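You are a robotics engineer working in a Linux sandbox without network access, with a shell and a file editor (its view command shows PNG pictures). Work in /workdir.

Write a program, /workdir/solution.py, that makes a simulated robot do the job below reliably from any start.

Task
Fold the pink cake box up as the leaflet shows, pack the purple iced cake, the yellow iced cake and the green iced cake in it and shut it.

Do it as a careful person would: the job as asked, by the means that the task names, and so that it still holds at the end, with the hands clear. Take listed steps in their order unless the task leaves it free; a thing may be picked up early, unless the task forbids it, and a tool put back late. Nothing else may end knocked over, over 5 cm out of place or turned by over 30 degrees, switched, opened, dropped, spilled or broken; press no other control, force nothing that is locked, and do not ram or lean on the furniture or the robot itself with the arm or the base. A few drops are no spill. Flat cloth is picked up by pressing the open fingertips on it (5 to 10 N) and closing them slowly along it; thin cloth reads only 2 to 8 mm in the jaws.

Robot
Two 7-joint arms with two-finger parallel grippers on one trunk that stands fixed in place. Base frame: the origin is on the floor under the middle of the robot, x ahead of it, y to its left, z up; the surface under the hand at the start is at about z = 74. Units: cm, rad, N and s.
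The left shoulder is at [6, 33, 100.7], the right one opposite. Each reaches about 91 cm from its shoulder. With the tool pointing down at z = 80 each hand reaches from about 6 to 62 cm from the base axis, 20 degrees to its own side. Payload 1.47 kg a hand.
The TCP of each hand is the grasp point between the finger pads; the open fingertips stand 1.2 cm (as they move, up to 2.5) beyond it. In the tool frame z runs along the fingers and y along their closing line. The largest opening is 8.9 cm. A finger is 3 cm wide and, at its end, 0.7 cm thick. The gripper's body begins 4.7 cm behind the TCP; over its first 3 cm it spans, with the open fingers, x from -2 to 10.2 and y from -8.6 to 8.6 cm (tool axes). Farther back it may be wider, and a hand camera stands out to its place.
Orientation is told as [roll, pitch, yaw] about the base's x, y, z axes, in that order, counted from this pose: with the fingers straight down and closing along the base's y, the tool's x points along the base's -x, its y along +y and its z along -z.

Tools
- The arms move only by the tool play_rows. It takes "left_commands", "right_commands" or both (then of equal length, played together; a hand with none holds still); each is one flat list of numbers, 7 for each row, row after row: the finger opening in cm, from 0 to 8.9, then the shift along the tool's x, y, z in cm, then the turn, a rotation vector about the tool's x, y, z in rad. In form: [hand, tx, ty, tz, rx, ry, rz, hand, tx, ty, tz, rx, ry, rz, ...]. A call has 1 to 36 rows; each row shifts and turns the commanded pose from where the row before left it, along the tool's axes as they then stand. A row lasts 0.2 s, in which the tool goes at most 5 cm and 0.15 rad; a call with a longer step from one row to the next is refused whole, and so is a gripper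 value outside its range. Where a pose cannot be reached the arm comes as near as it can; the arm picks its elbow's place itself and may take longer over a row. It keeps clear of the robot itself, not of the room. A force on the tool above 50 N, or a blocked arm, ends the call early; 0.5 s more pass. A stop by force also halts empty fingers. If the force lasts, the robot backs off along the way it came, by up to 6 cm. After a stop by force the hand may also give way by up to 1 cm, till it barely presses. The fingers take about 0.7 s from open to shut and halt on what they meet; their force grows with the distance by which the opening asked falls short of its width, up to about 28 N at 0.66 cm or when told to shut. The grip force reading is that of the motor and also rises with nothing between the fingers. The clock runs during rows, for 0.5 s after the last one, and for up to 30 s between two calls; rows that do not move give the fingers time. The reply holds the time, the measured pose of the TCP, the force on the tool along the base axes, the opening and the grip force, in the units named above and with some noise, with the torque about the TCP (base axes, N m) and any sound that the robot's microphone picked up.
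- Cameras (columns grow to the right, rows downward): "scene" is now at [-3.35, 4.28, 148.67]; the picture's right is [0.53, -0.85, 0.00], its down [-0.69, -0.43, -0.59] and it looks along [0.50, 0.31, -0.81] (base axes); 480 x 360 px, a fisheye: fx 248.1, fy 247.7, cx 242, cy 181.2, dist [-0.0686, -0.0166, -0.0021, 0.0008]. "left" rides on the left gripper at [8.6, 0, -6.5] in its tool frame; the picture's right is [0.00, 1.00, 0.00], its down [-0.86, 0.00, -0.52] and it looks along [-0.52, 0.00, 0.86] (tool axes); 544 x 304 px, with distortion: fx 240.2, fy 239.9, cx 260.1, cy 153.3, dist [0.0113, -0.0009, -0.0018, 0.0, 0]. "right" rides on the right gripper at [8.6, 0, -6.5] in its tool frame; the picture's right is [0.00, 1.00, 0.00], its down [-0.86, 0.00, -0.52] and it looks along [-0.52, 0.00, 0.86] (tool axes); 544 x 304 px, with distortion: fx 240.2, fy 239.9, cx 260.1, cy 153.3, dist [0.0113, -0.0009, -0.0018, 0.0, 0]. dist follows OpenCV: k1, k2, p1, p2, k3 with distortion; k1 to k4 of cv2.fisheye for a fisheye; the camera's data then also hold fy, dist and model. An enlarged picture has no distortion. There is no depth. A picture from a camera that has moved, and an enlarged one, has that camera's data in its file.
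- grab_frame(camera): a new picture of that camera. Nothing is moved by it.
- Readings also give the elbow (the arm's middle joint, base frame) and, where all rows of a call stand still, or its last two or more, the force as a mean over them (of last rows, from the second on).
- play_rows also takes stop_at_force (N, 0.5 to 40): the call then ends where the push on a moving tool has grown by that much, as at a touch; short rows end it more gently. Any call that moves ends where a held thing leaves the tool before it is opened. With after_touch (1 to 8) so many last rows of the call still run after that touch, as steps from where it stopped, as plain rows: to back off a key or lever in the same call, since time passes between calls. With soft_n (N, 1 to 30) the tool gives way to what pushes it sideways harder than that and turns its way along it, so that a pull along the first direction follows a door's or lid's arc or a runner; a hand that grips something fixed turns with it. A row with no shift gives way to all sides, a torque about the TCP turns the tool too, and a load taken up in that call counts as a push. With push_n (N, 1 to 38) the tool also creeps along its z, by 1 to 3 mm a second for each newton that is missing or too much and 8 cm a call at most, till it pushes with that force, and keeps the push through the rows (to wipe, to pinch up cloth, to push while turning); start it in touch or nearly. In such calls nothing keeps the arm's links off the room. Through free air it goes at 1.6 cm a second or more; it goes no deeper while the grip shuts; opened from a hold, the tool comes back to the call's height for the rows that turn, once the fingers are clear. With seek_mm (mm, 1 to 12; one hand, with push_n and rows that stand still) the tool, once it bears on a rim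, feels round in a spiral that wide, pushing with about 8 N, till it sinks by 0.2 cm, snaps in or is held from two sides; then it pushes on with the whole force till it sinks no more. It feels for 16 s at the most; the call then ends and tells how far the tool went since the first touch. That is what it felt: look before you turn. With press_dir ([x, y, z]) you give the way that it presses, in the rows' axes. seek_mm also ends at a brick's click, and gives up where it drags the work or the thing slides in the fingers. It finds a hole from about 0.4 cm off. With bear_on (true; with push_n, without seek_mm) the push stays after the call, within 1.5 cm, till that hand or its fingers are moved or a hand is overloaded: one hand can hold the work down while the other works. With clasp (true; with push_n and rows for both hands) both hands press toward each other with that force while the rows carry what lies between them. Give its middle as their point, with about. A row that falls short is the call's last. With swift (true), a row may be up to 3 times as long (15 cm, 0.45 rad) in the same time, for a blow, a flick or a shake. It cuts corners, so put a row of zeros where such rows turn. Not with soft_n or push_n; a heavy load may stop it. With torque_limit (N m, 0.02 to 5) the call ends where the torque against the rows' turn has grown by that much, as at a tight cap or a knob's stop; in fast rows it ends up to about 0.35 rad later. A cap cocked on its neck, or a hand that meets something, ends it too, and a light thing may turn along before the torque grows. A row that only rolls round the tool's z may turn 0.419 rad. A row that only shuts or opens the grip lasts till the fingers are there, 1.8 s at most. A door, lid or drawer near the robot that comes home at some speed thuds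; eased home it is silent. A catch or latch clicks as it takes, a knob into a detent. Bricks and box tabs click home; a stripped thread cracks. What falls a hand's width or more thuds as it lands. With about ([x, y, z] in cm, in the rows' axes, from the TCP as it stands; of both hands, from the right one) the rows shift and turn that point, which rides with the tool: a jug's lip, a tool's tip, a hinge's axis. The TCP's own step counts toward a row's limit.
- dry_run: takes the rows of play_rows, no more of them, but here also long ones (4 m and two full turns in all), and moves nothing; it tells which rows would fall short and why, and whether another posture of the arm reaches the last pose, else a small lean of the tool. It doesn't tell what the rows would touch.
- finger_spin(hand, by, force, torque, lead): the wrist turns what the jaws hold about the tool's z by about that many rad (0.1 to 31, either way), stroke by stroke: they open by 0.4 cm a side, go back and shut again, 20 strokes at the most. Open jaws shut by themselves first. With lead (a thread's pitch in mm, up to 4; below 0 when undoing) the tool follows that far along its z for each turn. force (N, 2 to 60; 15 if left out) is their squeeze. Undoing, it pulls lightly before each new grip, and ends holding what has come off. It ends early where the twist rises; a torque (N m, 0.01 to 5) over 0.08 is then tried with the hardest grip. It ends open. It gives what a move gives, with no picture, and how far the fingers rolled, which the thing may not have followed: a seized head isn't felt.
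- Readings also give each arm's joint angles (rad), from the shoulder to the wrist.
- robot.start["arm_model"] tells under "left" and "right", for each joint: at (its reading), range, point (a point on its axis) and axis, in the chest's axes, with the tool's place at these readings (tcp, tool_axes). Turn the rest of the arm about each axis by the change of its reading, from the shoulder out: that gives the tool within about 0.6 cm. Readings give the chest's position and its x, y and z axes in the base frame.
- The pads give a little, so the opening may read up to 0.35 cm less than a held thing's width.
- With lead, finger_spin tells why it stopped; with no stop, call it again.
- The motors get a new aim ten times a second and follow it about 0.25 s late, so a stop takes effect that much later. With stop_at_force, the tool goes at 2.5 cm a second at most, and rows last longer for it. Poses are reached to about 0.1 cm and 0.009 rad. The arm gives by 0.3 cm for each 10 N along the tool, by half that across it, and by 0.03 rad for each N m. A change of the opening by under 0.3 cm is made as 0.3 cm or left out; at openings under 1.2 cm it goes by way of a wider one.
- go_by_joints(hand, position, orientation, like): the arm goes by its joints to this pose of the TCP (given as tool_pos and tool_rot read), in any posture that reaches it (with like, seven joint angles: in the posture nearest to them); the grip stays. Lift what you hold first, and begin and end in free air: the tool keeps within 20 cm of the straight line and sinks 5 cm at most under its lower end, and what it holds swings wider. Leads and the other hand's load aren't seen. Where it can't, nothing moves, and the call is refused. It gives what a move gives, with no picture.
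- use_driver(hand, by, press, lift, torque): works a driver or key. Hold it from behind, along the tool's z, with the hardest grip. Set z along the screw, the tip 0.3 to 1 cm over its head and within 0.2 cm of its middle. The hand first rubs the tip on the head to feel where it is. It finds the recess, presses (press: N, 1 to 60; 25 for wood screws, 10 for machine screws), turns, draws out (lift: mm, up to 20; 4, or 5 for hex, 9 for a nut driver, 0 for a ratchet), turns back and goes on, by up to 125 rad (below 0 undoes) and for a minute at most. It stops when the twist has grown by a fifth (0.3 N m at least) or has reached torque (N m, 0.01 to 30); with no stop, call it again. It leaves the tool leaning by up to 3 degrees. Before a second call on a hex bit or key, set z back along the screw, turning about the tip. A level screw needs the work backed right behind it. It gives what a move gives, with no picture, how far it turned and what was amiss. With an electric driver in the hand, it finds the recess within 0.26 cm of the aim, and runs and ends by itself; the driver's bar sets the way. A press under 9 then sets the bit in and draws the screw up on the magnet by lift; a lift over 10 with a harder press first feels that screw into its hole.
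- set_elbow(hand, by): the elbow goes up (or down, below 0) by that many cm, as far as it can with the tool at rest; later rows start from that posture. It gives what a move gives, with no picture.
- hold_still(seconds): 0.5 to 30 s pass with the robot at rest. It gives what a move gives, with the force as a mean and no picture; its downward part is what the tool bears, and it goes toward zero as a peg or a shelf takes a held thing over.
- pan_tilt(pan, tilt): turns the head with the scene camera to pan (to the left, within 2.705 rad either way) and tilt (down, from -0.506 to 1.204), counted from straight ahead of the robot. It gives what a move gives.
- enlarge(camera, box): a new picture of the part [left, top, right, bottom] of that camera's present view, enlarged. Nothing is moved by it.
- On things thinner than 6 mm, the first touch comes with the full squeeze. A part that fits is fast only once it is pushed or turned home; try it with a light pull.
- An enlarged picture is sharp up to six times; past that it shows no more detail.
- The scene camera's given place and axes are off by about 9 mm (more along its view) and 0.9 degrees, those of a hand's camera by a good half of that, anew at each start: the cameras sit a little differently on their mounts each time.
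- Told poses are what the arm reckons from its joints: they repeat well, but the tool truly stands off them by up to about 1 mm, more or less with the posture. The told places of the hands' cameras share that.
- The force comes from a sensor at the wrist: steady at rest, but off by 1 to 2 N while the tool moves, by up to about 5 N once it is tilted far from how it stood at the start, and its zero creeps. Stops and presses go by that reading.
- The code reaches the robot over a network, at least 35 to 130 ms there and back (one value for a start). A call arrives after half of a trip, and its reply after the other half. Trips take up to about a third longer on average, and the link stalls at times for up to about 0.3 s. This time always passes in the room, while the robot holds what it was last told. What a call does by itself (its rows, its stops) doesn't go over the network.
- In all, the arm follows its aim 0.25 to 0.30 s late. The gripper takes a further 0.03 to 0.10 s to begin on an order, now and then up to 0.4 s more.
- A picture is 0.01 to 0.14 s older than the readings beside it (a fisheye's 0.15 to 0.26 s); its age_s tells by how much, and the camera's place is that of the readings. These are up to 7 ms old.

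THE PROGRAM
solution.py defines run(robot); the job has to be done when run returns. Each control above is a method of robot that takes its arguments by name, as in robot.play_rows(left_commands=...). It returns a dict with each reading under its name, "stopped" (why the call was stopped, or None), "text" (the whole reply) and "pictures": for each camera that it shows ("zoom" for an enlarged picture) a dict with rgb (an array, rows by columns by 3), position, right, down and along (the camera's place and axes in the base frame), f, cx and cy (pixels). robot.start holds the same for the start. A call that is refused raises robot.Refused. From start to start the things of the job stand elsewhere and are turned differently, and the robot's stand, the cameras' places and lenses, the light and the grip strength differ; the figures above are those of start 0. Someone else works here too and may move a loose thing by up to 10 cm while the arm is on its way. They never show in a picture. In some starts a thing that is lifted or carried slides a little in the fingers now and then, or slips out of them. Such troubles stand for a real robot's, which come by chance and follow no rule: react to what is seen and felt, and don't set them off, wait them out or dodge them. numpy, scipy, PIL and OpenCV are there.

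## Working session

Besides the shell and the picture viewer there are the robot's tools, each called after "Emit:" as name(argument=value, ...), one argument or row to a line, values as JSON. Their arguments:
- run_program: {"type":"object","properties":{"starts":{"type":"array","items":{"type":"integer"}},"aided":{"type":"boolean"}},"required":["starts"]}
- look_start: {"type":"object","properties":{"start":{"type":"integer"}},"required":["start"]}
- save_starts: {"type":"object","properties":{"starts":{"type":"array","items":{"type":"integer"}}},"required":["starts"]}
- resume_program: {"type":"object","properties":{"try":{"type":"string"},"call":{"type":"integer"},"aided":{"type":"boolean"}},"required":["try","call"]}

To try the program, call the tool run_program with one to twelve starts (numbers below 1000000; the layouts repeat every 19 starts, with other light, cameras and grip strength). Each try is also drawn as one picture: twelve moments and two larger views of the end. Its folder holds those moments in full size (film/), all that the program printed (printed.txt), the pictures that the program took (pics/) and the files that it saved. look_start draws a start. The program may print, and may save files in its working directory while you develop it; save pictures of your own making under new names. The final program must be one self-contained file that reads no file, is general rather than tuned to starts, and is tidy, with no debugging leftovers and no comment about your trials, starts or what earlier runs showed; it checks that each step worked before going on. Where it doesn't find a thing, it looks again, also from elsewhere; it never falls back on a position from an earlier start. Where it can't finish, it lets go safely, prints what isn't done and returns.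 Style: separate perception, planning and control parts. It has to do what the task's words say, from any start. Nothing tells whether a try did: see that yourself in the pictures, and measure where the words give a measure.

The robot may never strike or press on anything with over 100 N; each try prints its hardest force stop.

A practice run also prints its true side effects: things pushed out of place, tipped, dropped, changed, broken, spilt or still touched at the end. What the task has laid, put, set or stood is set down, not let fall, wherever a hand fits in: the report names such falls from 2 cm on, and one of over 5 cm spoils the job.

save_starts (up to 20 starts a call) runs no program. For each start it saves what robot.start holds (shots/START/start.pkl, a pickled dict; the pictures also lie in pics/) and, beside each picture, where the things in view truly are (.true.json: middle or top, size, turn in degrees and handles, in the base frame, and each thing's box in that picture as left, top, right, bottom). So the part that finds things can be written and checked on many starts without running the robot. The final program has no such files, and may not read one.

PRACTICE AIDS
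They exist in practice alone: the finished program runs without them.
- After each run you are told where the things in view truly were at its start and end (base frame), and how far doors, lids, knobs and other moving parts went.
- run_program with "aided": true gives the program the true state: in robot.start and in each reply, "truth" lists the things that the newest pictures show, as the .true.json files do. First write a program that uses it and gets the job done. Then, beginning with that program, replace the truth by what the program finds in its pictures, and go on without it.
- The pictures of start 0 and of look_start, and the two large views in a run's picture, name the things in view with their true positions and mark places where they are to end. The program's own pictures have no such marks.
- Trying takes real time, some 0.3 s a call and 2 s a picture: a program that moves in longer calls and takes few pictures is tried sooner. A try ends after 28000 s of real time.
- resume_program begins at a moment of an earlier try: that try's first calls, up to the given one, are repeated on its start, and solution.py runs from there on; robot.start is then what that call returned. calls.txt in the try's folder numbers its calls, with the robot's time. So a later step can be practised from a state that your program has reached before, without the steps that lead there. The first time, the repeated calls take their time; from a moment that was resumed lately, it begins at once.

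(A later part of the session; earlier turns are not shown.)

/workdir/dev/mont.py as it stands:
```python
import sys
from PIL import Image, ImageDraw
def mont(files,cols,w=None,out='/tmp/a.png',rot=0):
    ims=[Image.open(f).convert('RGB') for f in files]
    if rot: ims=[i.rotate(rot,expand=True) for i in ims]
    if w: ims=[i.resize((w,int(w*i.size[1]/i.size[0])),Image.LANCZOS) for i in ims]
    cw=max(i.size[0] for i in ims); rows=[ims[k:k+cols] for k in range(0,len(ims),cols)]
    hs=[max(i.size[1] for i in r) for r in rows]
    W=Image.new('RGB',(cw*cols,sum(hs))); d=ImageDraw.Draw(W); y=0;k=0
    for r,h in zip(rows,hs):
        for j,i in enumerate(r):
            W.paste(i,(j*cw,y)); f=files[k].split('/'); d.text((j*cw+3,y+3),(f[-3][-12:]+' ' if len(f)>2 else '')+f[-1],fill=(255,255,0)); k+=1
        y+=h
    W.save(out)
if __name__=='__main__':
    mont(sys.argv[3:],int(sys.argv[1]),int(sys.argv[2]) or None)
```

View /tmp/a.png

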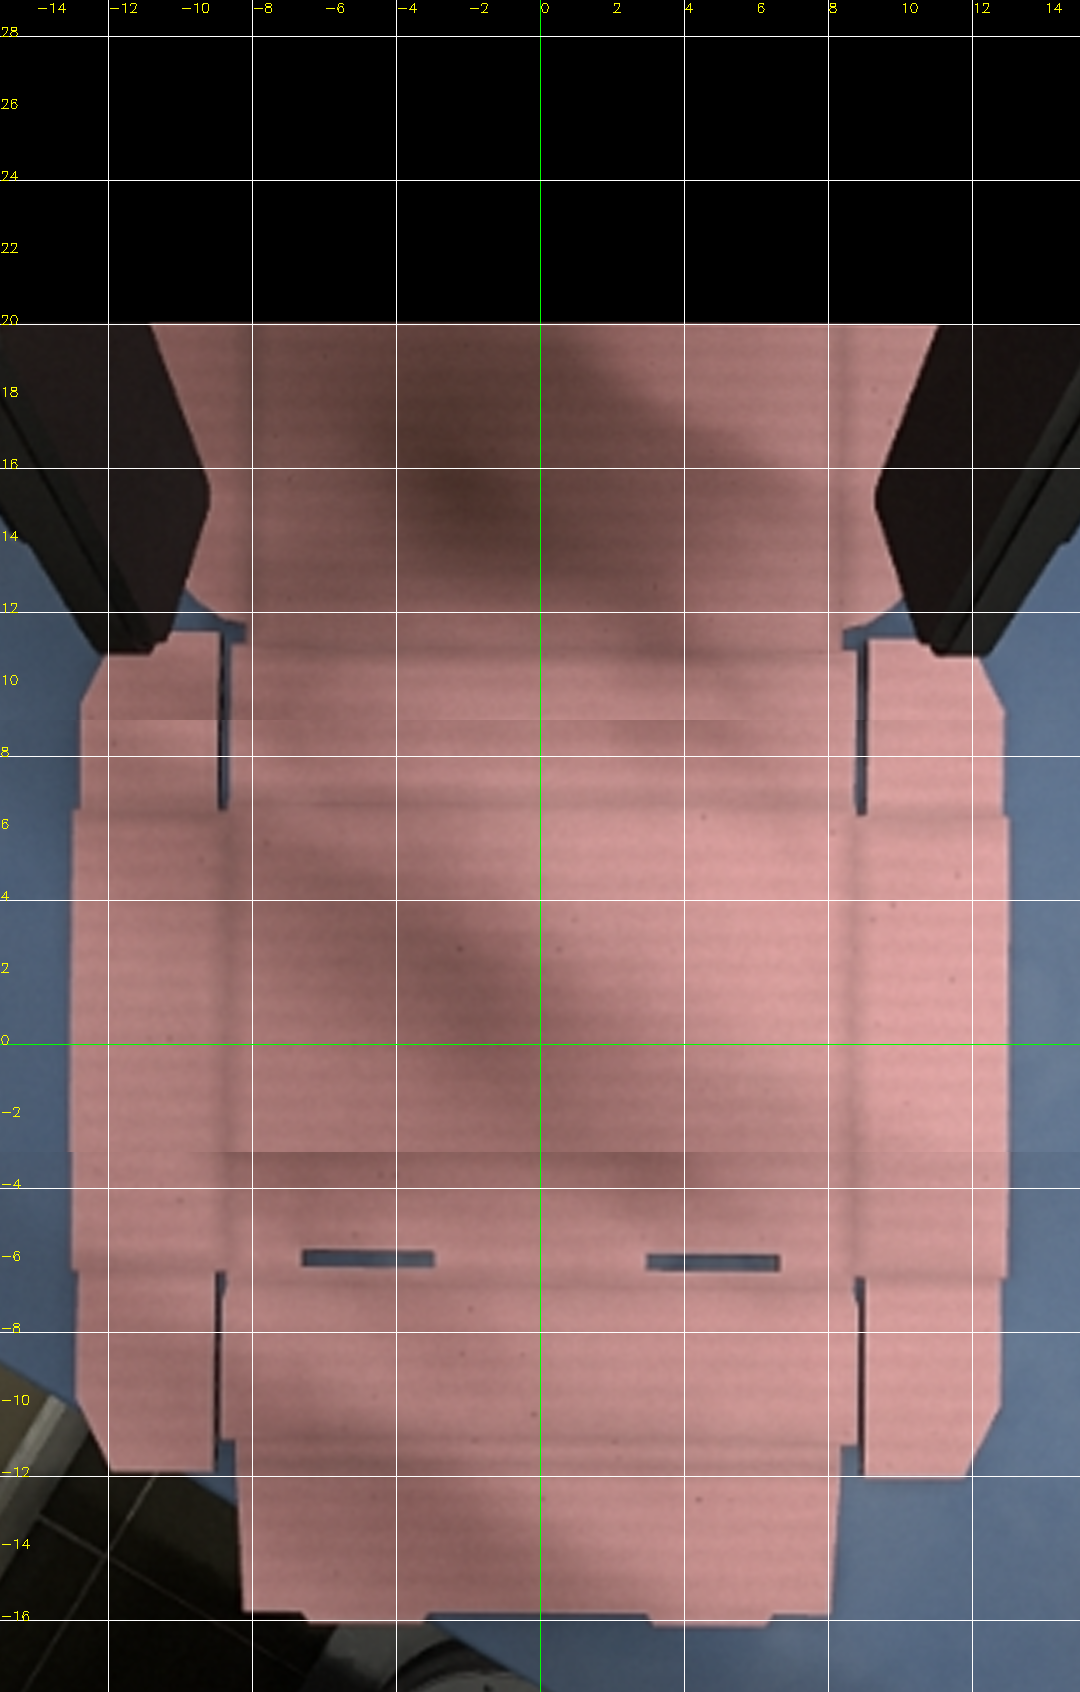

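```bash
cd /workdir/dev && cat > lib0.py <<'EOF'
import numpy as np, json, pickle, re
from scipy.spatial.transform import Rotation as Rot
np.set_printoptions(precision=2,suppress=True,linewidth=200)
R0=np.diag([-1.,1,-1])
D=np.pi/180
def rot(ax,a): return Rot.from_rotvec(np.array(ax,float)/np.linalg.norm(ax)*a*D).as_matrix()
def Rx(a): return rot([1,0,0],a)
def Ry(a): return rot([0,1,0],a)
def Rz(a): return rot([0,0,1],a)
def V(*a): return np.array(a,float)
def cosd(a): return np.cos(a*D)
def sind(a): return np.sin(a*D)
def tiplen(g): return -2.96+np.sqrt(30.25-(g/2-0.92)**2)
L,Rr='left','right'
class Bot:
    def __init__(s,robot):
        s.robot=robot; s.r=robot.start
        s.g={h:(0 if s.r[h+'_gripper_force']>10 else min(8.9,s.r[h+'_grip_width'])) for h in(L,Rr)}
        s.truth={}; s.upd(s.r); s.cmd={h:s.pose(h) for h in (L,Rr)}; s.o=V(0,0,0); s.B=np.eye(3); s.n=0
    def upd(s,r):
        if 'left_tool_pos' in r: s.r=r
        for t in r.get('truth',[]) or []: s.truth[t['name'].replace('pink cake box ','')]=t
        return r
    def pose(s,h):
        r=s.r
        return np.array(r[h+'_tool_pos']), Rot.from_euler('xyz',r[h+'_tool_rot']).as_matrix()@R0
    def rows(s,h,path):
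        p,R=s.cmd[h]; out=[]
        for q,S,g in path:
            out+=[float(g)]+list(R.T@(q-p))+list(Rot.from_matrix(R.T@S).as_rotvec()); p,R=q,S
        return [float(v) for v in out]
    def tip(s,h,meas=False):
        p,R=s.pose(h) if meas else s.cmd[h]
        g=s.r[h+'_grip_width'] if meas else s.g[h]
        return s.B.T@(p+R[:,2]*tiplen(g)-s.o), s.B.T@R
    def line(s,h,ways,v=4.,w=0.13):
        # ways: (tip position in work frame, orientation in the work frame, opening)
        p,R=s.tip(h); g0=s.g[h]; path=[]
        for way in ways:
            q=np.array(way[0],float) if way[0] is not None else p; S=way[1] if len(way)>1 and way[1] is not None else R
            g=way[2] if len(way)>2 else g0
            rv=Rot.from_matrix(R.T@S).as_rotvec()
            n=int(max(np.linalg.norm(q-p)/v,np.linalg.norm(rv)/w,abs(g-g0)/2.5))+1
            for i in range(1,n+1):
                Ri=s.B@R@Rot.from_rotvec(rv*i/n).as_matrix(); gi=g0+(g-g0)*i/n
                path.append((s.o+s.B@(p+(q-p)*i/n)-Ri[:,2]*tiplen(gi),Ri,gi))
            p,R,g0=q,S,g
        return path
    def play(s,paths,**kw):
        n=max(len(p) for p in paths.values())
        paths={h:p+[p[-1]]*(n-len(p)) for h,p in paths.items()}
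        for i in range(0,n,36):
            r=s.upd(s.robot.play_rows(**{h+'_commands':s.rows(h,p[i:i+36]) for h,p in paths.items()},**kw))
            for h,p in paths.items():
                q=p[i:i+36][-1]; s.cmd[h]=q[:2]; s.g[h]=q[2]
                m=s.pose(h); e=np.linalg.norm(m[0]-q[0]); a=Rot.from_matrix(m[1].T@q[1]).magnitude()
                if r['stopped'] or kw.get('push_n') or e>1 or a>0.06:
                    s.cmd[h]=m
                    if not r['stopped'] and not kw.get('push_n'): print('  SHORT',h,round(e,2),round(a,3),r[h+'_joint angles'])
            if r.get('sound'): print('  sound',r['sound'])
            for ln in r['text'].split('\n'):
                if re.search('click|thud|sound|heard|crack',ln): print('  TEXT',ln)
            if r['stopped']:
                if 'as much as was asked' not in r['stopped']: print('  stopped:',r['stopped'])
                break
        return r
    def go(s,h,*ways,v=4.,w=0.13,**kw):
        return s.play({h:s.line(h,ways,v,w)},**kw)
    def both(s,lw,rw,v=4.,w=0.13,**kw):
        return s.play({L:s.line(L,lw,v,w),Rr:s.line(Rr,rw,v,w)},**kw)
    def F(s,h): return s.B.T@np.array(s.r[h+'_contact_force'])
    def show(s,h,tag=''):
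        print(tag,h[0],s.tip(h,True)[0],'e',s.tip(h,True)[0]-s.tip(h)[0],'F',s.F(h),'g',s.r[h+'_grip_width'])
    def frame(s,c): return s.upd(s.robot.grab_frame(camera=c))
    def zoom(s,c,box): return s.upd(s.robot.enlarge(camera=c,box=[float(b) for b in box]))
    def wait(s,t=0.5): return s.upd(s.robot.hold_still(seconds=t))
    def setbox(s):
        t=s.truth['pink cake box']; s.o=V(t['centre'][0],t['centre'][1],74.0); s.B=Rz(t['yaw'])
        pv=[s.truth[k]['pivot'] for k in('left side','right side') if k in s.truth]
        if len(pv)==2:
            d=np.subtract(pv[1],pv[0]); s.B=Rz(0.5*t['yaw']+0.5*(t['yaw']+(np.arctan2(d[1],d[0])/D-t['yaw']+180)%360-180))
    def ang(s,*names):
        ab={'right side':'RS','left side':'LS','right front ear':'RFE','left front ear':'LFE','right back ear':'RBE','left back ear':'LBE','front wall':'FW','wall top':'WT','inner wall':'IW','back wall':'BW','lid':'LID','left lid wing':'LW','right lid wing':'RW','lid flap':'FL'}
        t=s.truth['pink cake box']
        return ' '.join(f"{v}={s.truth[k]['now']:.0f}" for k,v in ab.items() if k in s.truth and (v in names or not names and abs(s.truth[k]['now'])>0.5))+f" box {t['centre']} {t['yaw']} t{t['tilt']}"
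    def snap(s,span=55,c=None,tag=None):
        pic=s.robot.start['pictures']['scene'] if not hasattr(s,'sc') else s.sc
        P=s.o+s.B@(V(0,3,2) if c is None else V(*c))
        d=P-pic['position']; x,y,z=d@pic['right'],d@pic['down'],d@pic['along']; r=np.hypot(x,y); t=np.arctan2(r,z); t*=1-0.0686*t*t
        u,v=pic['cx']+pic['f']*t*x/r,pic['cy']+pic['f']*t*y/r
        s.zoom('scene',[u-span,v-span,u+span,v+span])
        if tag is not None: print(tag,s.ang())
# orientation in the box frame: spin (0: closing along box x, camera to the box's front), lean toward azimuth az by tilt
def ori(spin=0,tilt=0,az=0):
    return rot([-sind(az),cosd(az),0],tilt)@Rz(90+spin)@R0
EOF
cat > e2.py <<'EOF'
def run(robot):
    b=Bot(robot); b.setbox(); print(b.B[:,0])
    RL=ori(0,30,180); RR=ori(0,0)
    b.go(L,((-5,0,15),RL,0),((-3,0,2),RL,0)); b.show(L)
    b.go(L,((-3,0,0),),v=0.3,stop_at_force=3); b.show(L,'touch')
    p=b.tip(L)[0]; b.go(L,(p+V(0,0,-0.5),)); b.show(L,'press')
    b.go(Rr,((14.5,0,15),RR,0),((14.5,0,1),RR,0)); b.show(Rr)
    b.go(Rr,((14.5,0,-0.5),),v=0.2,stop_at_force=2); b.show(Rr,'table')
    p=b.tip(Rr)[0]; z=p[2]+0.05
    b.go(Rr,((14.5,0,z),))
    b.go(Rr,((13.,0,z),),v=0.1,stop_at_force=2); b.show(Rr,'edge'); b.snap(tag='edge')
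    p=b.tip(Rr)[0]-V(0.1,0,0); b.go(Rr,(p,)); b.show(Rr,'edge')
    for a in (3,6,10,15,20,30,40,50,60,70,80,90):
        b.go(Rr,(p+V(4.3*(cosd(a)-1),0,4.3*sind(min(a,40))),),v=0.3); b.show(Rr,a); b.snap(tag='   ')
    b.go(Rr,((15,0,3),)); b.snap(tag='rel')
    b.wait(10); b.snap(tag='rel 10s')
    b.wait(30); b.snap(tag='rel 40s')
EOF
cat lib0.py e2.py > ../solution.py
```

```text
(no output)
```

Emit:
run_program(
  starts=[9],
  aided=true,
)

```text
start 9: the program ran to its end; ended at 70 s after 39 calls; force stops 0; side effects: cake box is still touched; picture: runs/004_start9/film.png
truly, at the start (base frame, cm): pink cake box middle [46.5, 19.9, 74.1], turned -72.0 degrees; purple iced cake middle [53.7, 43.2, 75.2], turned -58.0 degrees; pink cake box inside top [46.7, 20.0, 74.3], turned -72.0 degrees; yellow iced cake middle [29.3, 34.1, 75.2], turned 91.0 degrees; green iced cake middle [35.3, -13.0, 75.2], turned -87.0 degrees; pink cake box right front ear middle [41.1, 6.9, 74.1], turned to -0.0 degrees (shut 90.0, open 0.0); pink cake box right side middle [49.8, 9.6, 74.1], turned to 0.0 degrees (shut 90.0, open 0.0); pink cake box left front ear middle [34.6, 27.5, 74.1], turned to -0.0 degrees (shut 90.0, open 0.0); pink cake box right back ear middle [58.1, 12.3, 74.1], turned to 0.0 degrees (shut 90.0, open 0.0); pink cake box front wall middle [38.1, 17.2, 74.1], turned to -0.0 degrees (shut 90.0, open 0.0); pink cake box wall top middle [35.7, 16.5, 74.1], turned to -0.0 degrees (shut 90.0, open 0.0); pink cake box inner wall middle [33.4, 15.7, 74.1], turned to 0.0 degrees (shut 90.0, open 0.0); pink cake box left side middle [43.2, 30.2, 74.1], turned to 0.0 degrees (shut 90.0, open 0.0); pink cake box back wall middle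 [54.9, 22.6, 74.1], turned to -0.0 degrees (shut 90.0, open 0.0); pink cake box right lid wing middle [66.0, 15.8, 74.1], turned to 0.0 degrees (shut 90.0, open 0.0); pink cake box left back ear middle [51.6, 32.8, 74.1], turned to 0.0 degrees (shut 90.0, open 0.0)
truly, at the end (base frame, cm): pink cake box middle [46.5, 19.9, 74.1], turned -72.0 degrees; purple iced cake middle [53.7, 43.2, 75.2], turned -58.0 degrees; pink cake box inside top [46.7, 20.0, 74.3], turned -72.0 degrees; yellow iced cake middle [29.3, 34.1, 75.2], turned 91.0 degrees; green iced cake middle [35.3, -13.0, 75.2], turned -87.0 degrees; pink cake box right side middle [49.8, 9.6, 74.1], turned to 0.0 degrees (shut 90.0, open 0.0); pink cake box left side middle [43.2, 30.2, 74.2], turned to 0.0 degrees (shut 90.0, open 0.0); pink cake box back wall middle [54.9, 22.6, 74.1], turned to 0.0 degrees (shut 90.0, open 0.0); pink cake box front wall middle [38.1, 17.2, 74.1], turned to 0.0 degrees (shut 90.0, open 0.0); pink cake box right back ear middle [58.1, 12.3, 74.2], turned to 0.0 degrees (shut 90.0, open 0.0); pink cake box left back ear middle [51.6, 32.8, 74.2], turned to 0.0 degrees (shut 90.0, open 0.0); pink cake box right front ear middle [41.2, 6.9, 74.2], turned to 0.0 degrees (shut 90.0, open 0.0); pink cake box left front ear middle [34.6, 27.5, 74.2], turned to -0.0 degrees (shut 90.0, open 0.0); pink cake box wall top middle [35.7, 16.5, 74.1], turned to -0.0 degrees (shut 90.0, open 0.0); pink cake box inner wall middle [33.4, 15.7, 74.2], turned to -0.0 degrees (shut 90.0, open 0.0); pink cake box lid middle [62.8, 25.1, 74.1], turned to -0.0 degrees (shut 90.0, open 0.0)
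truly, parts that move: pink cake box right front ear turns from 90 (shut) to 0 (open) degrees: -0 at the start, -0 to -0 on the way, 0 at the end; pink cake box right side turns from 90 (shut) to 0 (open) degrees: 0 at the start, 0 to 0 on the way, 0 at the end; pink cake box left front ear turns from 90 (shut) to 0 (open) degrees: -0 at the start, -0 to -0 on the way, -0 at the end; pink cake box right back ear turns from 90 (shut) to 0 (open) degrees: 0 at the start, 0 to 0 on the way, 0 at the end; pink cake box front wall turns from 90 (shut) to 0 (open) degrees: -0 at the start, -0 to -0 on the way, 0 at the end; pink cake box wall top turns from 90 (shut) to 0 (open) degrees: -0 at the start, -0 to -0 on the way, -0 at the end; pink cake box inner wall turns from 90 (shut) to 0 (open) degrees: 0 at the start, 0 to 0 on the way, -0 at the end; pink cake box left side turns from 90 (shut) to 0 (open) degrees: 0 at the start, 0 to 0 on the way, 0 at the end
[ 0.31 -0.95  0.  ]
 l [-3.01 -0.01  2.01] e [-0.01 -0.01  0.01] F [ 0.26 -0.19 -0.5 ] g 0.0
touch l [-3.01  0.    0.47] e [0. 0. 0.] F [ 0.41 -0.03  0.3 ] g 0.0
press l [-2.99  0.    0.35] e [ 0.01 -0.    0.38] F [ 0.26 -3.76 10.7 ] g 0.0
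 r [14.47  0.08  1.07] e [-0.03  0.08  0.07] F [-0.32  0.63  0.1 ] g 0.0
table r [14.48 -0.03 -0.08] e [0. 0. 0.] F [0.03 0.1  0.1 ] g 0.0
edge r [13.44  0.06  0.16] e [0. 0. 0.] F [ 0.17 -0.79  2.8 ] g 0.0
edge  box [46.5, 19.9, 74.1] -72.0 t0
edge r [13.44  0.06  0.16] e [ 0.1 -0.  -0. ] F [ 1.4  -1.19  3.2 ] g 0.0
3 r [13.43  0.06  0.19] e [ 0.1  0.  -0.2] F [0.6  0.23 0.9 ] g 0.0
     box [46.5, 19.9, 74.1] -72.0 t0
6 r [13.41  0.02  0.37] e [ 0.1  -0.04 -0.24] F [ 0.16  0.16 -0.3 ] g 0.0
     box [46.5, 19.9, 74.1] -72.0 t0
10 r [13.38  0.04  0.69] e [ 0.11 -0.03 -0.22] F [ 0.16  0.16 -0.3 ] g 0.0
     box [46.5, 19.9, 74.1] -72.0 t0
15 r [13.27  0.02  1.07] e [ 0.08 -0.04 -0.2 ] F [-0.16  0.16 -0.3 ] g 0.0
     box [46.5, 19.9, 74.1] -72.0 t0
20 r [13.16  0.02  1.43] e [ 0.08 -0.04 -0.2 ] F [ 0.1  -0.03 -0.5 ] g 0.0
     box [46.5, 19.9, 74.1] -72.0 t0
30 r [12.81  0.13  2.14] e [ 0.05  0.06 -0.17] F [ 0.03  0.1  -0.4 ] g 0.0
     box [46.5, 19.9, 74.1] -72.0 t0
40 r [12.41  0.04  2.74] e [ 0.07 -0.03 -0.18] F [ 0.44  0.38 -0.3 ] g 0.0
     box [46.5, 19.9, 74.1] -72.0 t0
50 r [11.87  0.02  2.72] e [ 0.06 -0.04 -0.2 ] F [ 0.16  0.16 -0.3 ] g 0.0
     box [46.5, 19.9, 74.1] -72.0 t0
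60 r [11.27  0.01  2.74] e [ 0.09 -0.05 -0.18] F [ 0.03  0.1  -0.1 ] g 0.0
     box [46.5, 19.9, 74.1] -72.0 t0
70 r [10.58 -0.03  2.7 ] e [ 0.07 -0.1  -0.22] F [ 0.47  0.16 -0.1 ] g 0.0
     box [46.5, 19.9, 74.1] -72.0 t0
80 r [9.89 0.01 2.75] e [ 0.1  -0.05 -0.17] F [ 0.03  0.1  -0.2 ] g 0.0
     box [46.5, 19.9, 74.1] -72.0 t0
90 r [9.11 0.06 2.77] e [ 0.07  0.   -0.15] F [-0.06  0.13 -0.1 ] g 0.0
     box [46.5, 19.9, 74.1] -72.0 t0
rel  box [46.5, 19.9, 74.1] -72.0 t0
rel 10s  box [46.5, 19.9, 74.1] -72.0 t0
rel 40s  box [46.5, 19.9, 74.1] -72.0 t0
```

```bash
cd /workdir; d=$(ls -d runs/* | tail -1); cat $d/printed.txt
```

```text
[ 0.31 -0.95  0.  ]
 l [-3.01 -0.01  2.01] e [-0.01 -0.01  0.01] F [ 0.26 -0.19 -0.5 ] g 0.0
touch l [-3.01  0.    0.47] e [0. 0. 0.] F [ 0.41 -0.03  0.3 ] g 0.0
press l [-2.99  0.    0.35] e [ 0.01 -0.    0.38] F [ 0.26 -3.76 10.7 ] g 0.0
 r [14.47  0.08  1.07] e [-0.03  0.08  0.07] F [-0.32  0.63  0.1 ] g 0.0
table r [14.48 -0.03 -0.08] e [0. 0. 0.] F [0.03 0.1  0.1 ] g 0.0
edge r [13.44  0.06  0.16] e [0. 0. 0.] F [ 0.17 -0.79  2.8 ] g 0.0
edge  box [46.5, 19.9, 74.1] -72.0 t0
edge r [13.44  0.06  0.16] e [ 0.1 -0.  -0. ] F [ 1.4  -1.19  3.2 ] g 0.0
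3 r [13.43  0.06  0.19] e [ 0.1  0.  -0.2] F [0.6  0.23 0.9 ] g 0.0
     box [46.5, 19.9, 74.1] -72.0 t0
6 r [13.41  0.02  0.37] e [ 0.1  -0.04 -0.24] F [ 0.16  0.16 -0.3 ] g 0.0
     box [46.5, 19.9, 74.1] -72.0 t0
10 r [13.38  0.04  0.69] e [ 0.11 -0.03 -0.22] F [ 0.16  0.16 -0.3 ] g 0.0
     box [46.5, 19.9, 74.1] -72.0 t0
15 r [13.27  0.02  1.07] e [ 0.08 -0.04 -0.2 ] F [-0.16  0.16 -0.3 ] g 0.0
     box [46.5, 19.9, 74.1] -72.0 t0
20 r [13.16  0.02  1.43] e [ 0.08 -0.04 -0.2 ] F [ 0.1  -0.03 -0.5 ] g 0.0
     box [46.5, 19.9, 74.1] -72.0 t0
30 r [12.81  0.13  2.14] e [ 0.05  0.06 -0.17] F [ 0.03  0.1  -0.4 ] g 0.0
     box [46.5, 19.9, 74.1] -72.0 t0
40 r [12.41  0.04  2.74] e [ 0.07 -0.03 -0.18] F [ 0.44  0.38 -0.3 ] g 0.0
     box [46.5, 19.9, 74.1] -72.0 t0
50 r [11.87  0.02  2.72] e [ 0.06 -0.04 -0.2 ] F [ 0.16  0.16 -0.3 ] g 0.0
     box [46.5, 19.9, 74.1] -72.0 t0
60 r [11.27  0.01  2.74] e [ 0.09 -0.05 -0.18] F [ 0.03  0.1  -0.1 ] g 0.0
     box [46.5, 19.9, 74.1] -72.0 t0
70 r [10.58 -0.03  2.7 ] e [ 0.07 -0.1  -0.22] F [ 0.47  0.16 -0.1 ] g 0.0
     box [46.5, 19.9, 74.1] -72.0 t0
80 r [9.89 0.01 2.75] e [ 0.1  -0.05 -0.17] F [ 0.03  0.1  -0.2 ] g 0.0
     box [46.5, 19.9, 74.1] -72.0 t0
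90 r [9.11 0.06 2.77] e [ 0.07  0.   -0.15] F [-0.06  0.13 -0.1 ] g 0.0
     box [46.5, 19.9, 74.1] -72.0 t0
rel  box [46.5, 19.9, 74.1] -72.0 t0
rel 10s  box [46.5, 19.9, 74.1] -72.0 t0
rel 40s  box [46.5, 19.9, 74.1] -72.0 t0
```

```bash
cd /workdir/dev && cat > e3.py <<'EOF'
def run(robot):
    b=Bot(robot); b.setbox()
    RL=ori(0,40,180)
    b.go(L,((-7,0,15),RL,0),((-6,0,2),RL,0))
    b.go(L,((-6,0,0),),v=0.3,stop_at_force=3)
    p=b.tip(L)[0]; b.go(L,(p+V(0,0,-0.5),)); b.show(L,'press')
    for name,RR,g,off in (('inner3',ori(0,4,0),8.9,4.45),('narrow',ori(-90,0,0),0,-1.5),('out-in15',ori(0,12,180),0,-.7),('inner10',ori(0,10,0),8.9,4.45)):
        print(name)
        ax=RR[:,1] if g or off>-1 else RR[:,0]
        ax=ax*np.sign(ax[0]); o=-ax*off
        b.go(Rr,(V(14,0,6)+o,RR,g),(V(13.8,0,1)+o,RR,g))
        b.go(Rr,(V(13.8,0,-0.6)+o,),v=0.2,stop_at_force=2); print('table',b.tip(Rr,1)[0]-o,b.F(Rr))
        p=b.tip(Rr)[0]-V(0,0,0.1)
        for i in range(12):
            p=p-V(0.15,0,0)
            b.go(Rr,(p,)); print('   ',b.tip(Rr,1)[0]-o,b.F(Rr))
            if b.F(Rr)[0]>7: break
        for dz in (0.2,0.4,0.8,1.2):
            b.go(Rr,(p+V(-dz*dz/8,0,dz),),v=0.2); b.snap(); print('  up',b.tip(Rr,1)[0]-o,b.F(Rr),b.ang())
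        b.go(Rr,(p+V(1,0,1.2),),(p+V(1,0,6),))
EOF
cat lib0.py e3.py > ../solution.py
```

```text
(no output)
```

Emit:
run_program(
  starts=[9],
  aided=true,
)

```text
start 9: the program ran to its end; ended at 87 s after 95 calls; force stops 0; side effects: cake box is still touched; picture: runs/005_start9/film.png
truly, at the start (base frame, cm): pink cake box middle [46.5, 19.9, 74.1], turned -72.0 degrees; purple iced cake middle [53.7, 43.2, 75.2], turned -58.0 degrees; pink cake box inside top [46.7, 20.0, 74.3], turned -72.0 degrees; yellow iced cake middle [29.3, 34.1, 75.2], turned 91.0 degrees; green iced cake middle [35.3, -13.0, 75.2], turned -87.0 degrees; pink cake box right front ear middle [41.1, 6.9, 74.1], turned to -0.0 degrees (shut 90.0, open 0.0); pink cake box right side middle [49.8, 9.6, 74.1], turned to 0.0 degrees (shut 90.0, open 0.0); pink cake box left front ear middle [34.6, 27.5, 74.1], turned to -0.0 degrees (shut 90.0, open 0.0); pink cake box right back ear middle [58.1, 12.3, 74.1], turned to 0.0 degrees (shut 90.0, open 0.0); pink cake box front wall middle [38.1, 17.2, 74.1], turned to -0.0 degrees (shut 90.0, open 0.0); pink cake box wall top middle [35.7, 16.5, 74.1], turned to -0.0 degrees (shut 90.0, open 0.0); pink cake box inner wall middle [33.4, 15.7, 74.1], turned to 0.0 degrees (shut 90.0, open 0.0); pink cake box left side middle [43.2, 30.2, 74.1], turned to 0.0 degrees (shut 90.0, open 0.0); pink cake box back wall middle [54.9, 22.6, 74.1], turned to -0.0 degrees (shut 90.0, open 0.0); pink cake box right lid wing middle [66.0, 15.8, 74.1], turned to 0.0 degrees (shut 90.0, open 0.0); pink cake box left back ear middle [51.6, 32.8, 74.1], turned to 0.0 degrees (shut 90.0, open 0.0)
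truly, at the end (base frame, cm): pink cake box middle [46.2, 20.9, 74.1], turned -73.0 degrees; purple iced cake middle [53.7, 43.2, 75.2], turned -58.0 degrees; pink cake box inside top [46.4, 21.0, 74.3], turned -73.0 degrees; yellow iced cake middle [29.3, 34.1, 75.2], turned 91.0 degrees; green iced cake middle [35.3, -13.0, 75.2], turned -87.0 degrees; pink cake box left side middle [43.1, 31.3, 74.2], turned to 1.2 degrees (shut 90.0, open 0.0); pink cake box right side middle [49.4, 10.6, 74.2], turned to 0.5 degrees (shut 90.0, open 0.0); pink cake box left back ear middle [51.5, 33.8, 74.2], turned to 0.0 degrees (shut 90.0, open 0.0); pink cake box left front ear middle [34.5, 28.6, 74.2], turned to -0.0 degrees (shut 90.0, open 0.0); pink cake box front wall middle [37.8, 18.4, 74.2], turned to 0.1 degrees (shut 90.0, open 0.0); pink cake box back wall middle [54.7, 23.5, 74.2], turned to 0.0 degrees (shut 90.0, open 0.0); pink cake box right back ear middle [57.8, 13.1, 74.2], turned to -0.0 degrees (shut 90.0, open 0.0); pink cake box right front ear middle [40.7, 8.0, 74.2], turned to 0.1 degrees (shut 90.0, open 0.0); pink cake box wall top middle [35.4, 17.6, 74.2], turned to -0.0 degrees (shut 90.0, open 0.0); pink cake box inner wall middle [33.1, 16.9, 74.2], turned to -0.0 degrees (shut 90.0, open 0.0); pink cake box left lid wing middle [60.0, 35.4, 74.2], turned to 0.1 degrees (shut 90.0, open 0.0)
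truly, parts that move: pink cake box right front ear turns from 90 (shut) to 0 (open) degrees: -0 at the start, -0 to 0.1 on the way, 0.1 at the end; pink cake box right side turns from 90 (shut) to 0 (open) degrees: 0 at the start, 0 to 3.9 on the way, 0.5 at the end; pink cake box left front ear turns from 90 (shut) to 0 (open) degrees: -0 at the start, -0 to -0 on the way, -0 at the end; pink cake box right back ear turns from 90 (shut) to 0 (open) degrees: 0 at the start, 0 to 0 on the way, -0 at the end; pink cake box front wall turns from 90 (shut) to 0 (open) degrees: -0 at the start, -0 to 0.1 on the way, 0.1 at the end; pink cake box wall top turns from 90 (shut) to 0 (open) degrees: -0 at the start, -0 to -0 on the way, -0 at the end; pink cake box inner wall turns from 90 (shut) to 0 (open) degrees: 0 at the start, 0 to 0 on the way, -0 at the end; pink cake box left side turns from 90 (shut) to 0 (open) degrees: 0 at the start, 0 to 1.9 on the way, 1.2 at the end
]
    [13.29  0.08 -0.1 ] [2.02 0.09 3.2 ]
    [13.13  0.06 -0.08] [1.96 0.21 3.  ]
    [12.98  0.07 -0.08] [2.24 0.12 3.2 ]
    [12.79  0.07 -0.07] [ 2.12 -0.26  3.4 ]
    [12.62  0.07 -0.05] [ 2.   -0.33  3.3 ]
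    [12.56  0.07 -0.08] [2.08 0.59 3.1 ]
    [12.39  0.03 -0.07] [1.1  0.17 2.  ]
    [12.18  0.07 -0.09] [1.58 0.02 2.7 ]
    [12.09  0.06 -0.08] [1.54 0.87 2.8 ]
  up [12.03 -0.04 -0.02] [ 0.   0.  -0.2] RS=1 LS=1 box [46.3, 20.8, 74.1] -73.0 t0
  up [12.02 -0.01  0.17] [ 0.09  0.29 -0.3 ] RS=1 LS=1 box [46.3, 20.8, 74.1] -73.0 t0
  up [11.9   0.03  0.66] [ 0.13 -0.25 -0.3 ] RS=1 LS=1 box [46.3, 20.8, 74.1] -73.0 t0
  up [11.81  0.05  0.99] [ 0.06  0.19 -0.1 ] RS=1 LS=1 box [46.3, 20.8, 74.1] -73.0 t0
out-in15
table [13.81 -0.06 -0.13] [-0.    0.32  0.4 ]
    [13.71  0.05 -0.11] [1.16 0.99 2.  ]
    [13.54  0.03 -0.13] [1.74 0.18 3.1 ]
    [13.39  0.01 -0.16] [1.86 0.24 3.1 ]
    [13.28  0.02 -0.13] [2.11 0.37 3.2 ]
    [13.12  0.04 -0.12] [1.74 0.18 3.1 ]
    [12.95  0.04 -0.14] [ 1.68 -0.01  3.1 ]
    [12.78  0.02 -0.13] [ 1.68 -0.01  3.  ]
    [12.59  0.03 -0.14] [ 1.84 -0.17  3.  ]
    [12.52  0.06 -0.14] [ 1.87 -0.39  2.9 ]
    [12.34  0.06 -0.13] [2.15 0.15 3.2 ]
    [12.22  0.05 -0.13] [2.27 0.22 3.2 ]
    [12.04  0.04 -0.15] [2.24 0.44 3.5 ]
  up [11.94  0.04 -0.02] [ 0.29 -0.09  0.  ] RS=1 LS=1 box [46.2, 20.9, 74.1] -73.0 t0
  up [11.95  0.01  0.09] [ 0.1  -0.03  0.  ] RS=1 LS=1 box [46.2, 20.9, 74.1] -73.0 t0
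  up [11.93  0.07  0.51] [0.25 0.13 0.  ] RS=1 LS=1 box [46.2, 20.9, 74.1] -73.0 t0
  up [11.84  0.04  0.91] [0.12 0.38 0.  ] RS=1 LS=1 box [46.2, 20.9, 74.1] -73.0 t0
inner10
table [13.79  0.02  0.  ] [0.06 0.19 0.6 ]
    [13.7   0.08 -0.  ] [1.07 0.08 2.  ]
    [13.52  0.07 -0.01] [ 1.46 -0.36  2.5 ]
    [13.39  0.1  -0.04] [ 1.58 -0.3   2.6 ]
    [13.28  0.01 -0.02] [1.86 0.24 2.5 ]
    [13.11  0.03 -0.06] [1.83 0.15 2.6 ]
    [12.95  0.04 -0.04] [1.77 0.27 2.7 ]
    [12.78  0.05 -0.01] [1.55 0.24 2.8 ]
    [12.57  0.07 -0.04] [ 1.68 -0.01  2.8 ]
    [12.49  0.07 -0.02] [1.74 0.18 2.9 ]
    [12.26  0.05 -0.05] [1.93 0.12 3.  ]
    [12.21  0.07 -0.04] [1.8  0.37 3.  ]
    [12.02  0.07 -0.06] [1.92 0.43 3.  ]
  up [11.98 -0.    0.  ] [0.12 0.38 0.  ] LS=1 box [46.2, 20.9, 74.1] -73.0 t0
  up [11.99  0.02  0.2 ] [ 0.03  0.1  -0.2 ] LS=1 box [46.2, 20.9, 74.1] -73.0 t0
  up [11.89  0.03  0.69] [ 0.13  0.06 -0.2 ] LS=1 box [46.2, 20.9, 74.1] -73.0 t0
  up [11.8   0.06  1.11] [-0.13  0.25  0.1 ] LS=1 box [46.2, 20.9, 74.1] -73.0 t0
```

```bash
cd /workdir; d=$(ls -d runs/* | tail -1); head -26 $d/printed.txt;  python3 dev/mont.py 3 0 $(ls $d/pics/*zoom.png | head -6)
```

```text
press l [-5.96 -0.02  0.49] e [ 0.01 -0.    0.43] F [ 0.1 -3.6 12.4] g 0.0
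inner3
table [13.74  0.01 -0.05] [-0.13 -0.06  0.2 ]
    [13.67  0.02 -0.04] [0.72 0.29 1.8 ]
    [13.51  0.04 -0.06] [ 1.65 -0.11  2.5 ]
    [13.37  0.04 -0.07] [1.83 0.15 2.5 ]
    [13.21  0.04 -0.06] [1.67 0.3  2.6 ]
    [13.07  0.04 -0.08] [1.61 0.11 2.7 ]
    [12.92  0.02 -0.08] [1.61 0.11 2.8 ]
    [12.91  0.04 -0.09] [ 3.35 -0.03  2.8 ]
    [12.86  0.04 -0.06] [ 4.27 -0.43  3.2 ]
    [12.69  0.1  -0.07] [ 4.08 -0.37  2.8 ]
    [12.46  0.05 -0.05] [3.41 0.16 2.6 ]
    [12.38  0.09 -0.08] [4.26 0.52 2.7 ]
    [12.23  0.07 -0.07] [4.2  0.33 2.7 ]
  up [12.03 -0.02 -0.04] [ 2.78  0.16 -0.1 ]  box [46.3, 20.7, 74.1] -73.0 t0
  up [11.97 -0.01  0.18] [ 2.78  0.16 -0.7 ] RS=2 box [46.3, 20.8, 74.2] -73.0 t0
  up [11.93 -0.03  0.61] [ 3.1   0.16 -1.2 ] RS=3 LS=1 box [46.3, 20.8, 74.3] -73.0 t1
  up [11.91 -0.02  0.96] [ 3.54  0.55 -1.2 ] RS=4 LS=2 BW=1 box [46.3, 20.8, 74.4] -73.0 t2
narrow
table [13.85  0.02 -0.08] [0.06 0.51 0.2 ]
    [13.71  0.06 -0.1 ] [1.3  0.11 2.1 ]
    [13.61  0.08 -0.09] [ 1.65 -0.11  2.8 ]
    [13.46  0.06 -0.08] [ 1.55 -0.08  2.8 ]
    [13.29  0.08 -0.1 ] [2.02 0.09 3.2 ]
    [13.13  0.06 -0.08] [1.96 0.21 3.  ]
```

View /tmp/a.png

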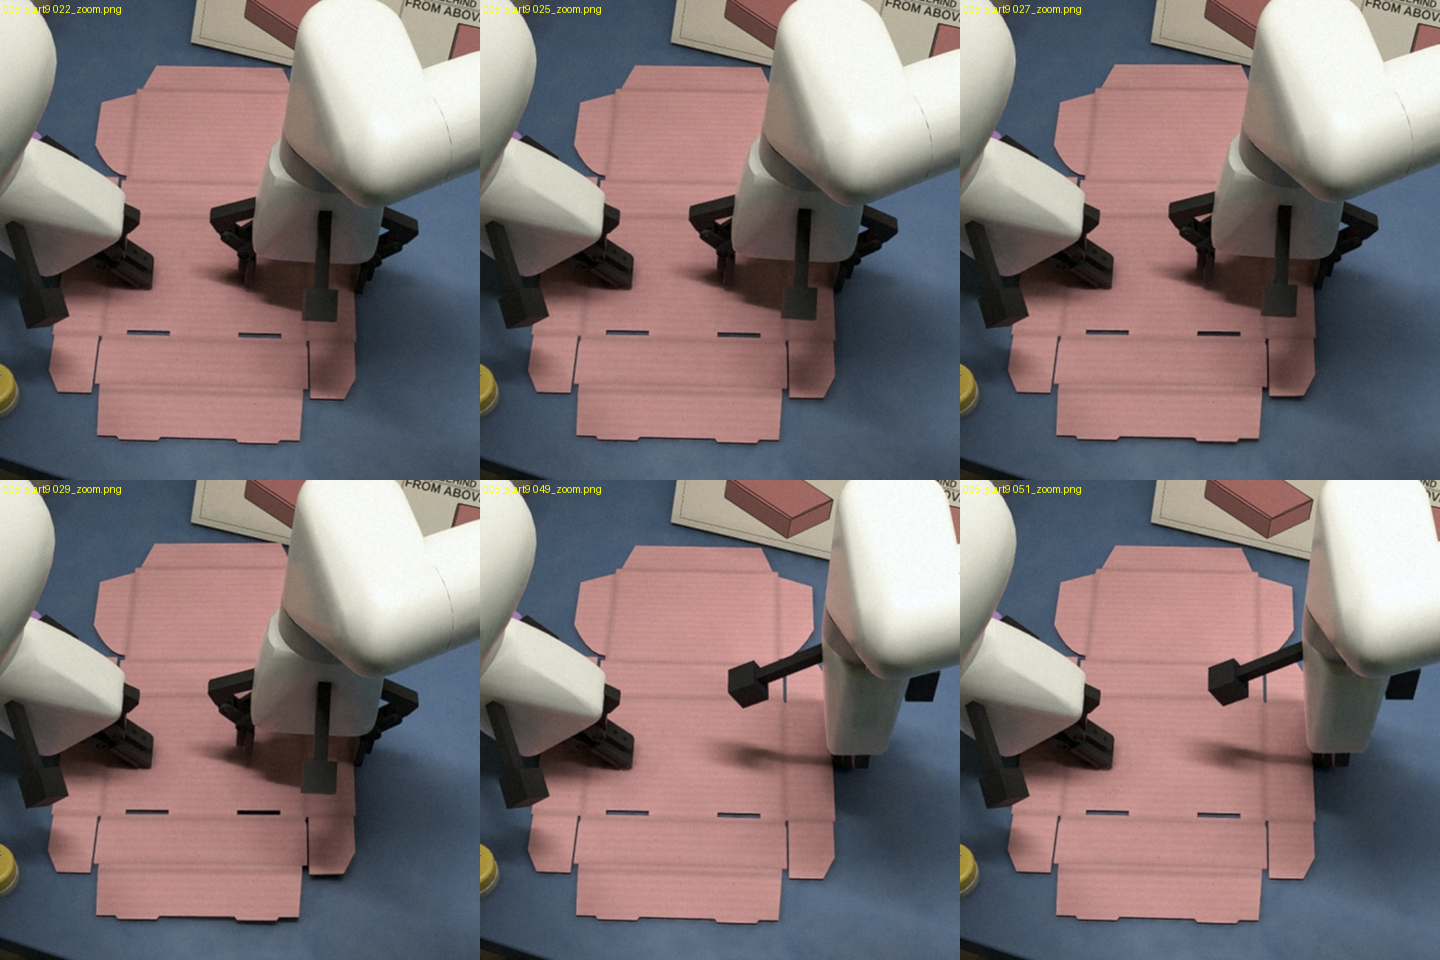

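```bash
cd /workdir/dev && cat > e4.py <<'EOF'
def run(robot):
    b=Bot(robot); b.setbox()
    RL=ori(0,45,180)
    b.go(L,((0,0,15),RL,0),((2,0,2),RL,0))
    b.go(L,((2,0,0),),v=0.3,stop_at_force=3)
    b.play({L:[b.cmd[L]+(0,)]*5},push_n=15,bear_on=True,press_dir=list(b.cmd[L][1].T@V(0,0,-1))); b.show(L,'press'); print(b.r['text'].split('\n')[-1])
    g=3.5;RR=ori(0,6,0)
    ax=RR[:,1]; ax=ax*np.sign(ax[0]); o=-ax*g/2
    b.go(Rr,(V(14,0,6)+o,RR,g),(V(13.6,0,1)+o,RR,g))
    b.go(Rr,(V(13.6,0,-0.6)+o,),v=0.2,stop_at_force=2); print('table',b.tip(Rr,1)[0]-o,b.F(Rr),b.F(L))
    p=b.tip(Rr)[0]-V(0,0,0.05)
    for i in range(12):
        p=p-V(0.15,0,0)
        b.go(Rr,(p,)); print('   ',b.tip(Rr,1)[0]-o,b.F(Rr),b.F(L))
        if b.F(Rr)[0]>6: break
    for a in (3,6,10,15,20,30,40):
        b.go(Rr,(p+V(4.3*(cosd(a)-1),0,4.3*sind(a)),),v=0.2); b.snap(); print('  up',a,b.tip(Rr,1)[0]-o,b.F(Rr),b.F(L),b.ang())
    b.go(Rr,(V(14.5,0,2.8)+o,));b.snap(tag='rel')
    b.wait(10);b.snap(tag='rel 10')
    b.go(Rr,(V(14.5,0,6)+o,));
    RR=ori(0,45,0)
    b.go(Rr,((15,0,6),RR,0),((15,0,0.7),RR,0))
    for x,z in ((12,0.7),(11,1.5),(10.5,2.5),(10,3),(9.2,3.3),(8.5,3.3),(15,3.3),(8.5,3.3),(7.5,3.3),(6.8,3.0),(12,3.3)):
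        b.go(Rr,((x,0,z),),v=0.7); b.snap(); print(b.tip(Rr,1)[0],b.F(Rr),b.F(L),b.ang())
    b.wait(10);b.snap(tag='rel 10')
    b.wait(30);b.snap(tag='rel 40')
    b.wait(30);b.wait(30);b.snap(tag='rel 100')
EOF
cat lib0.py e4.py > ../solution.py
```

```text
(no output)
```

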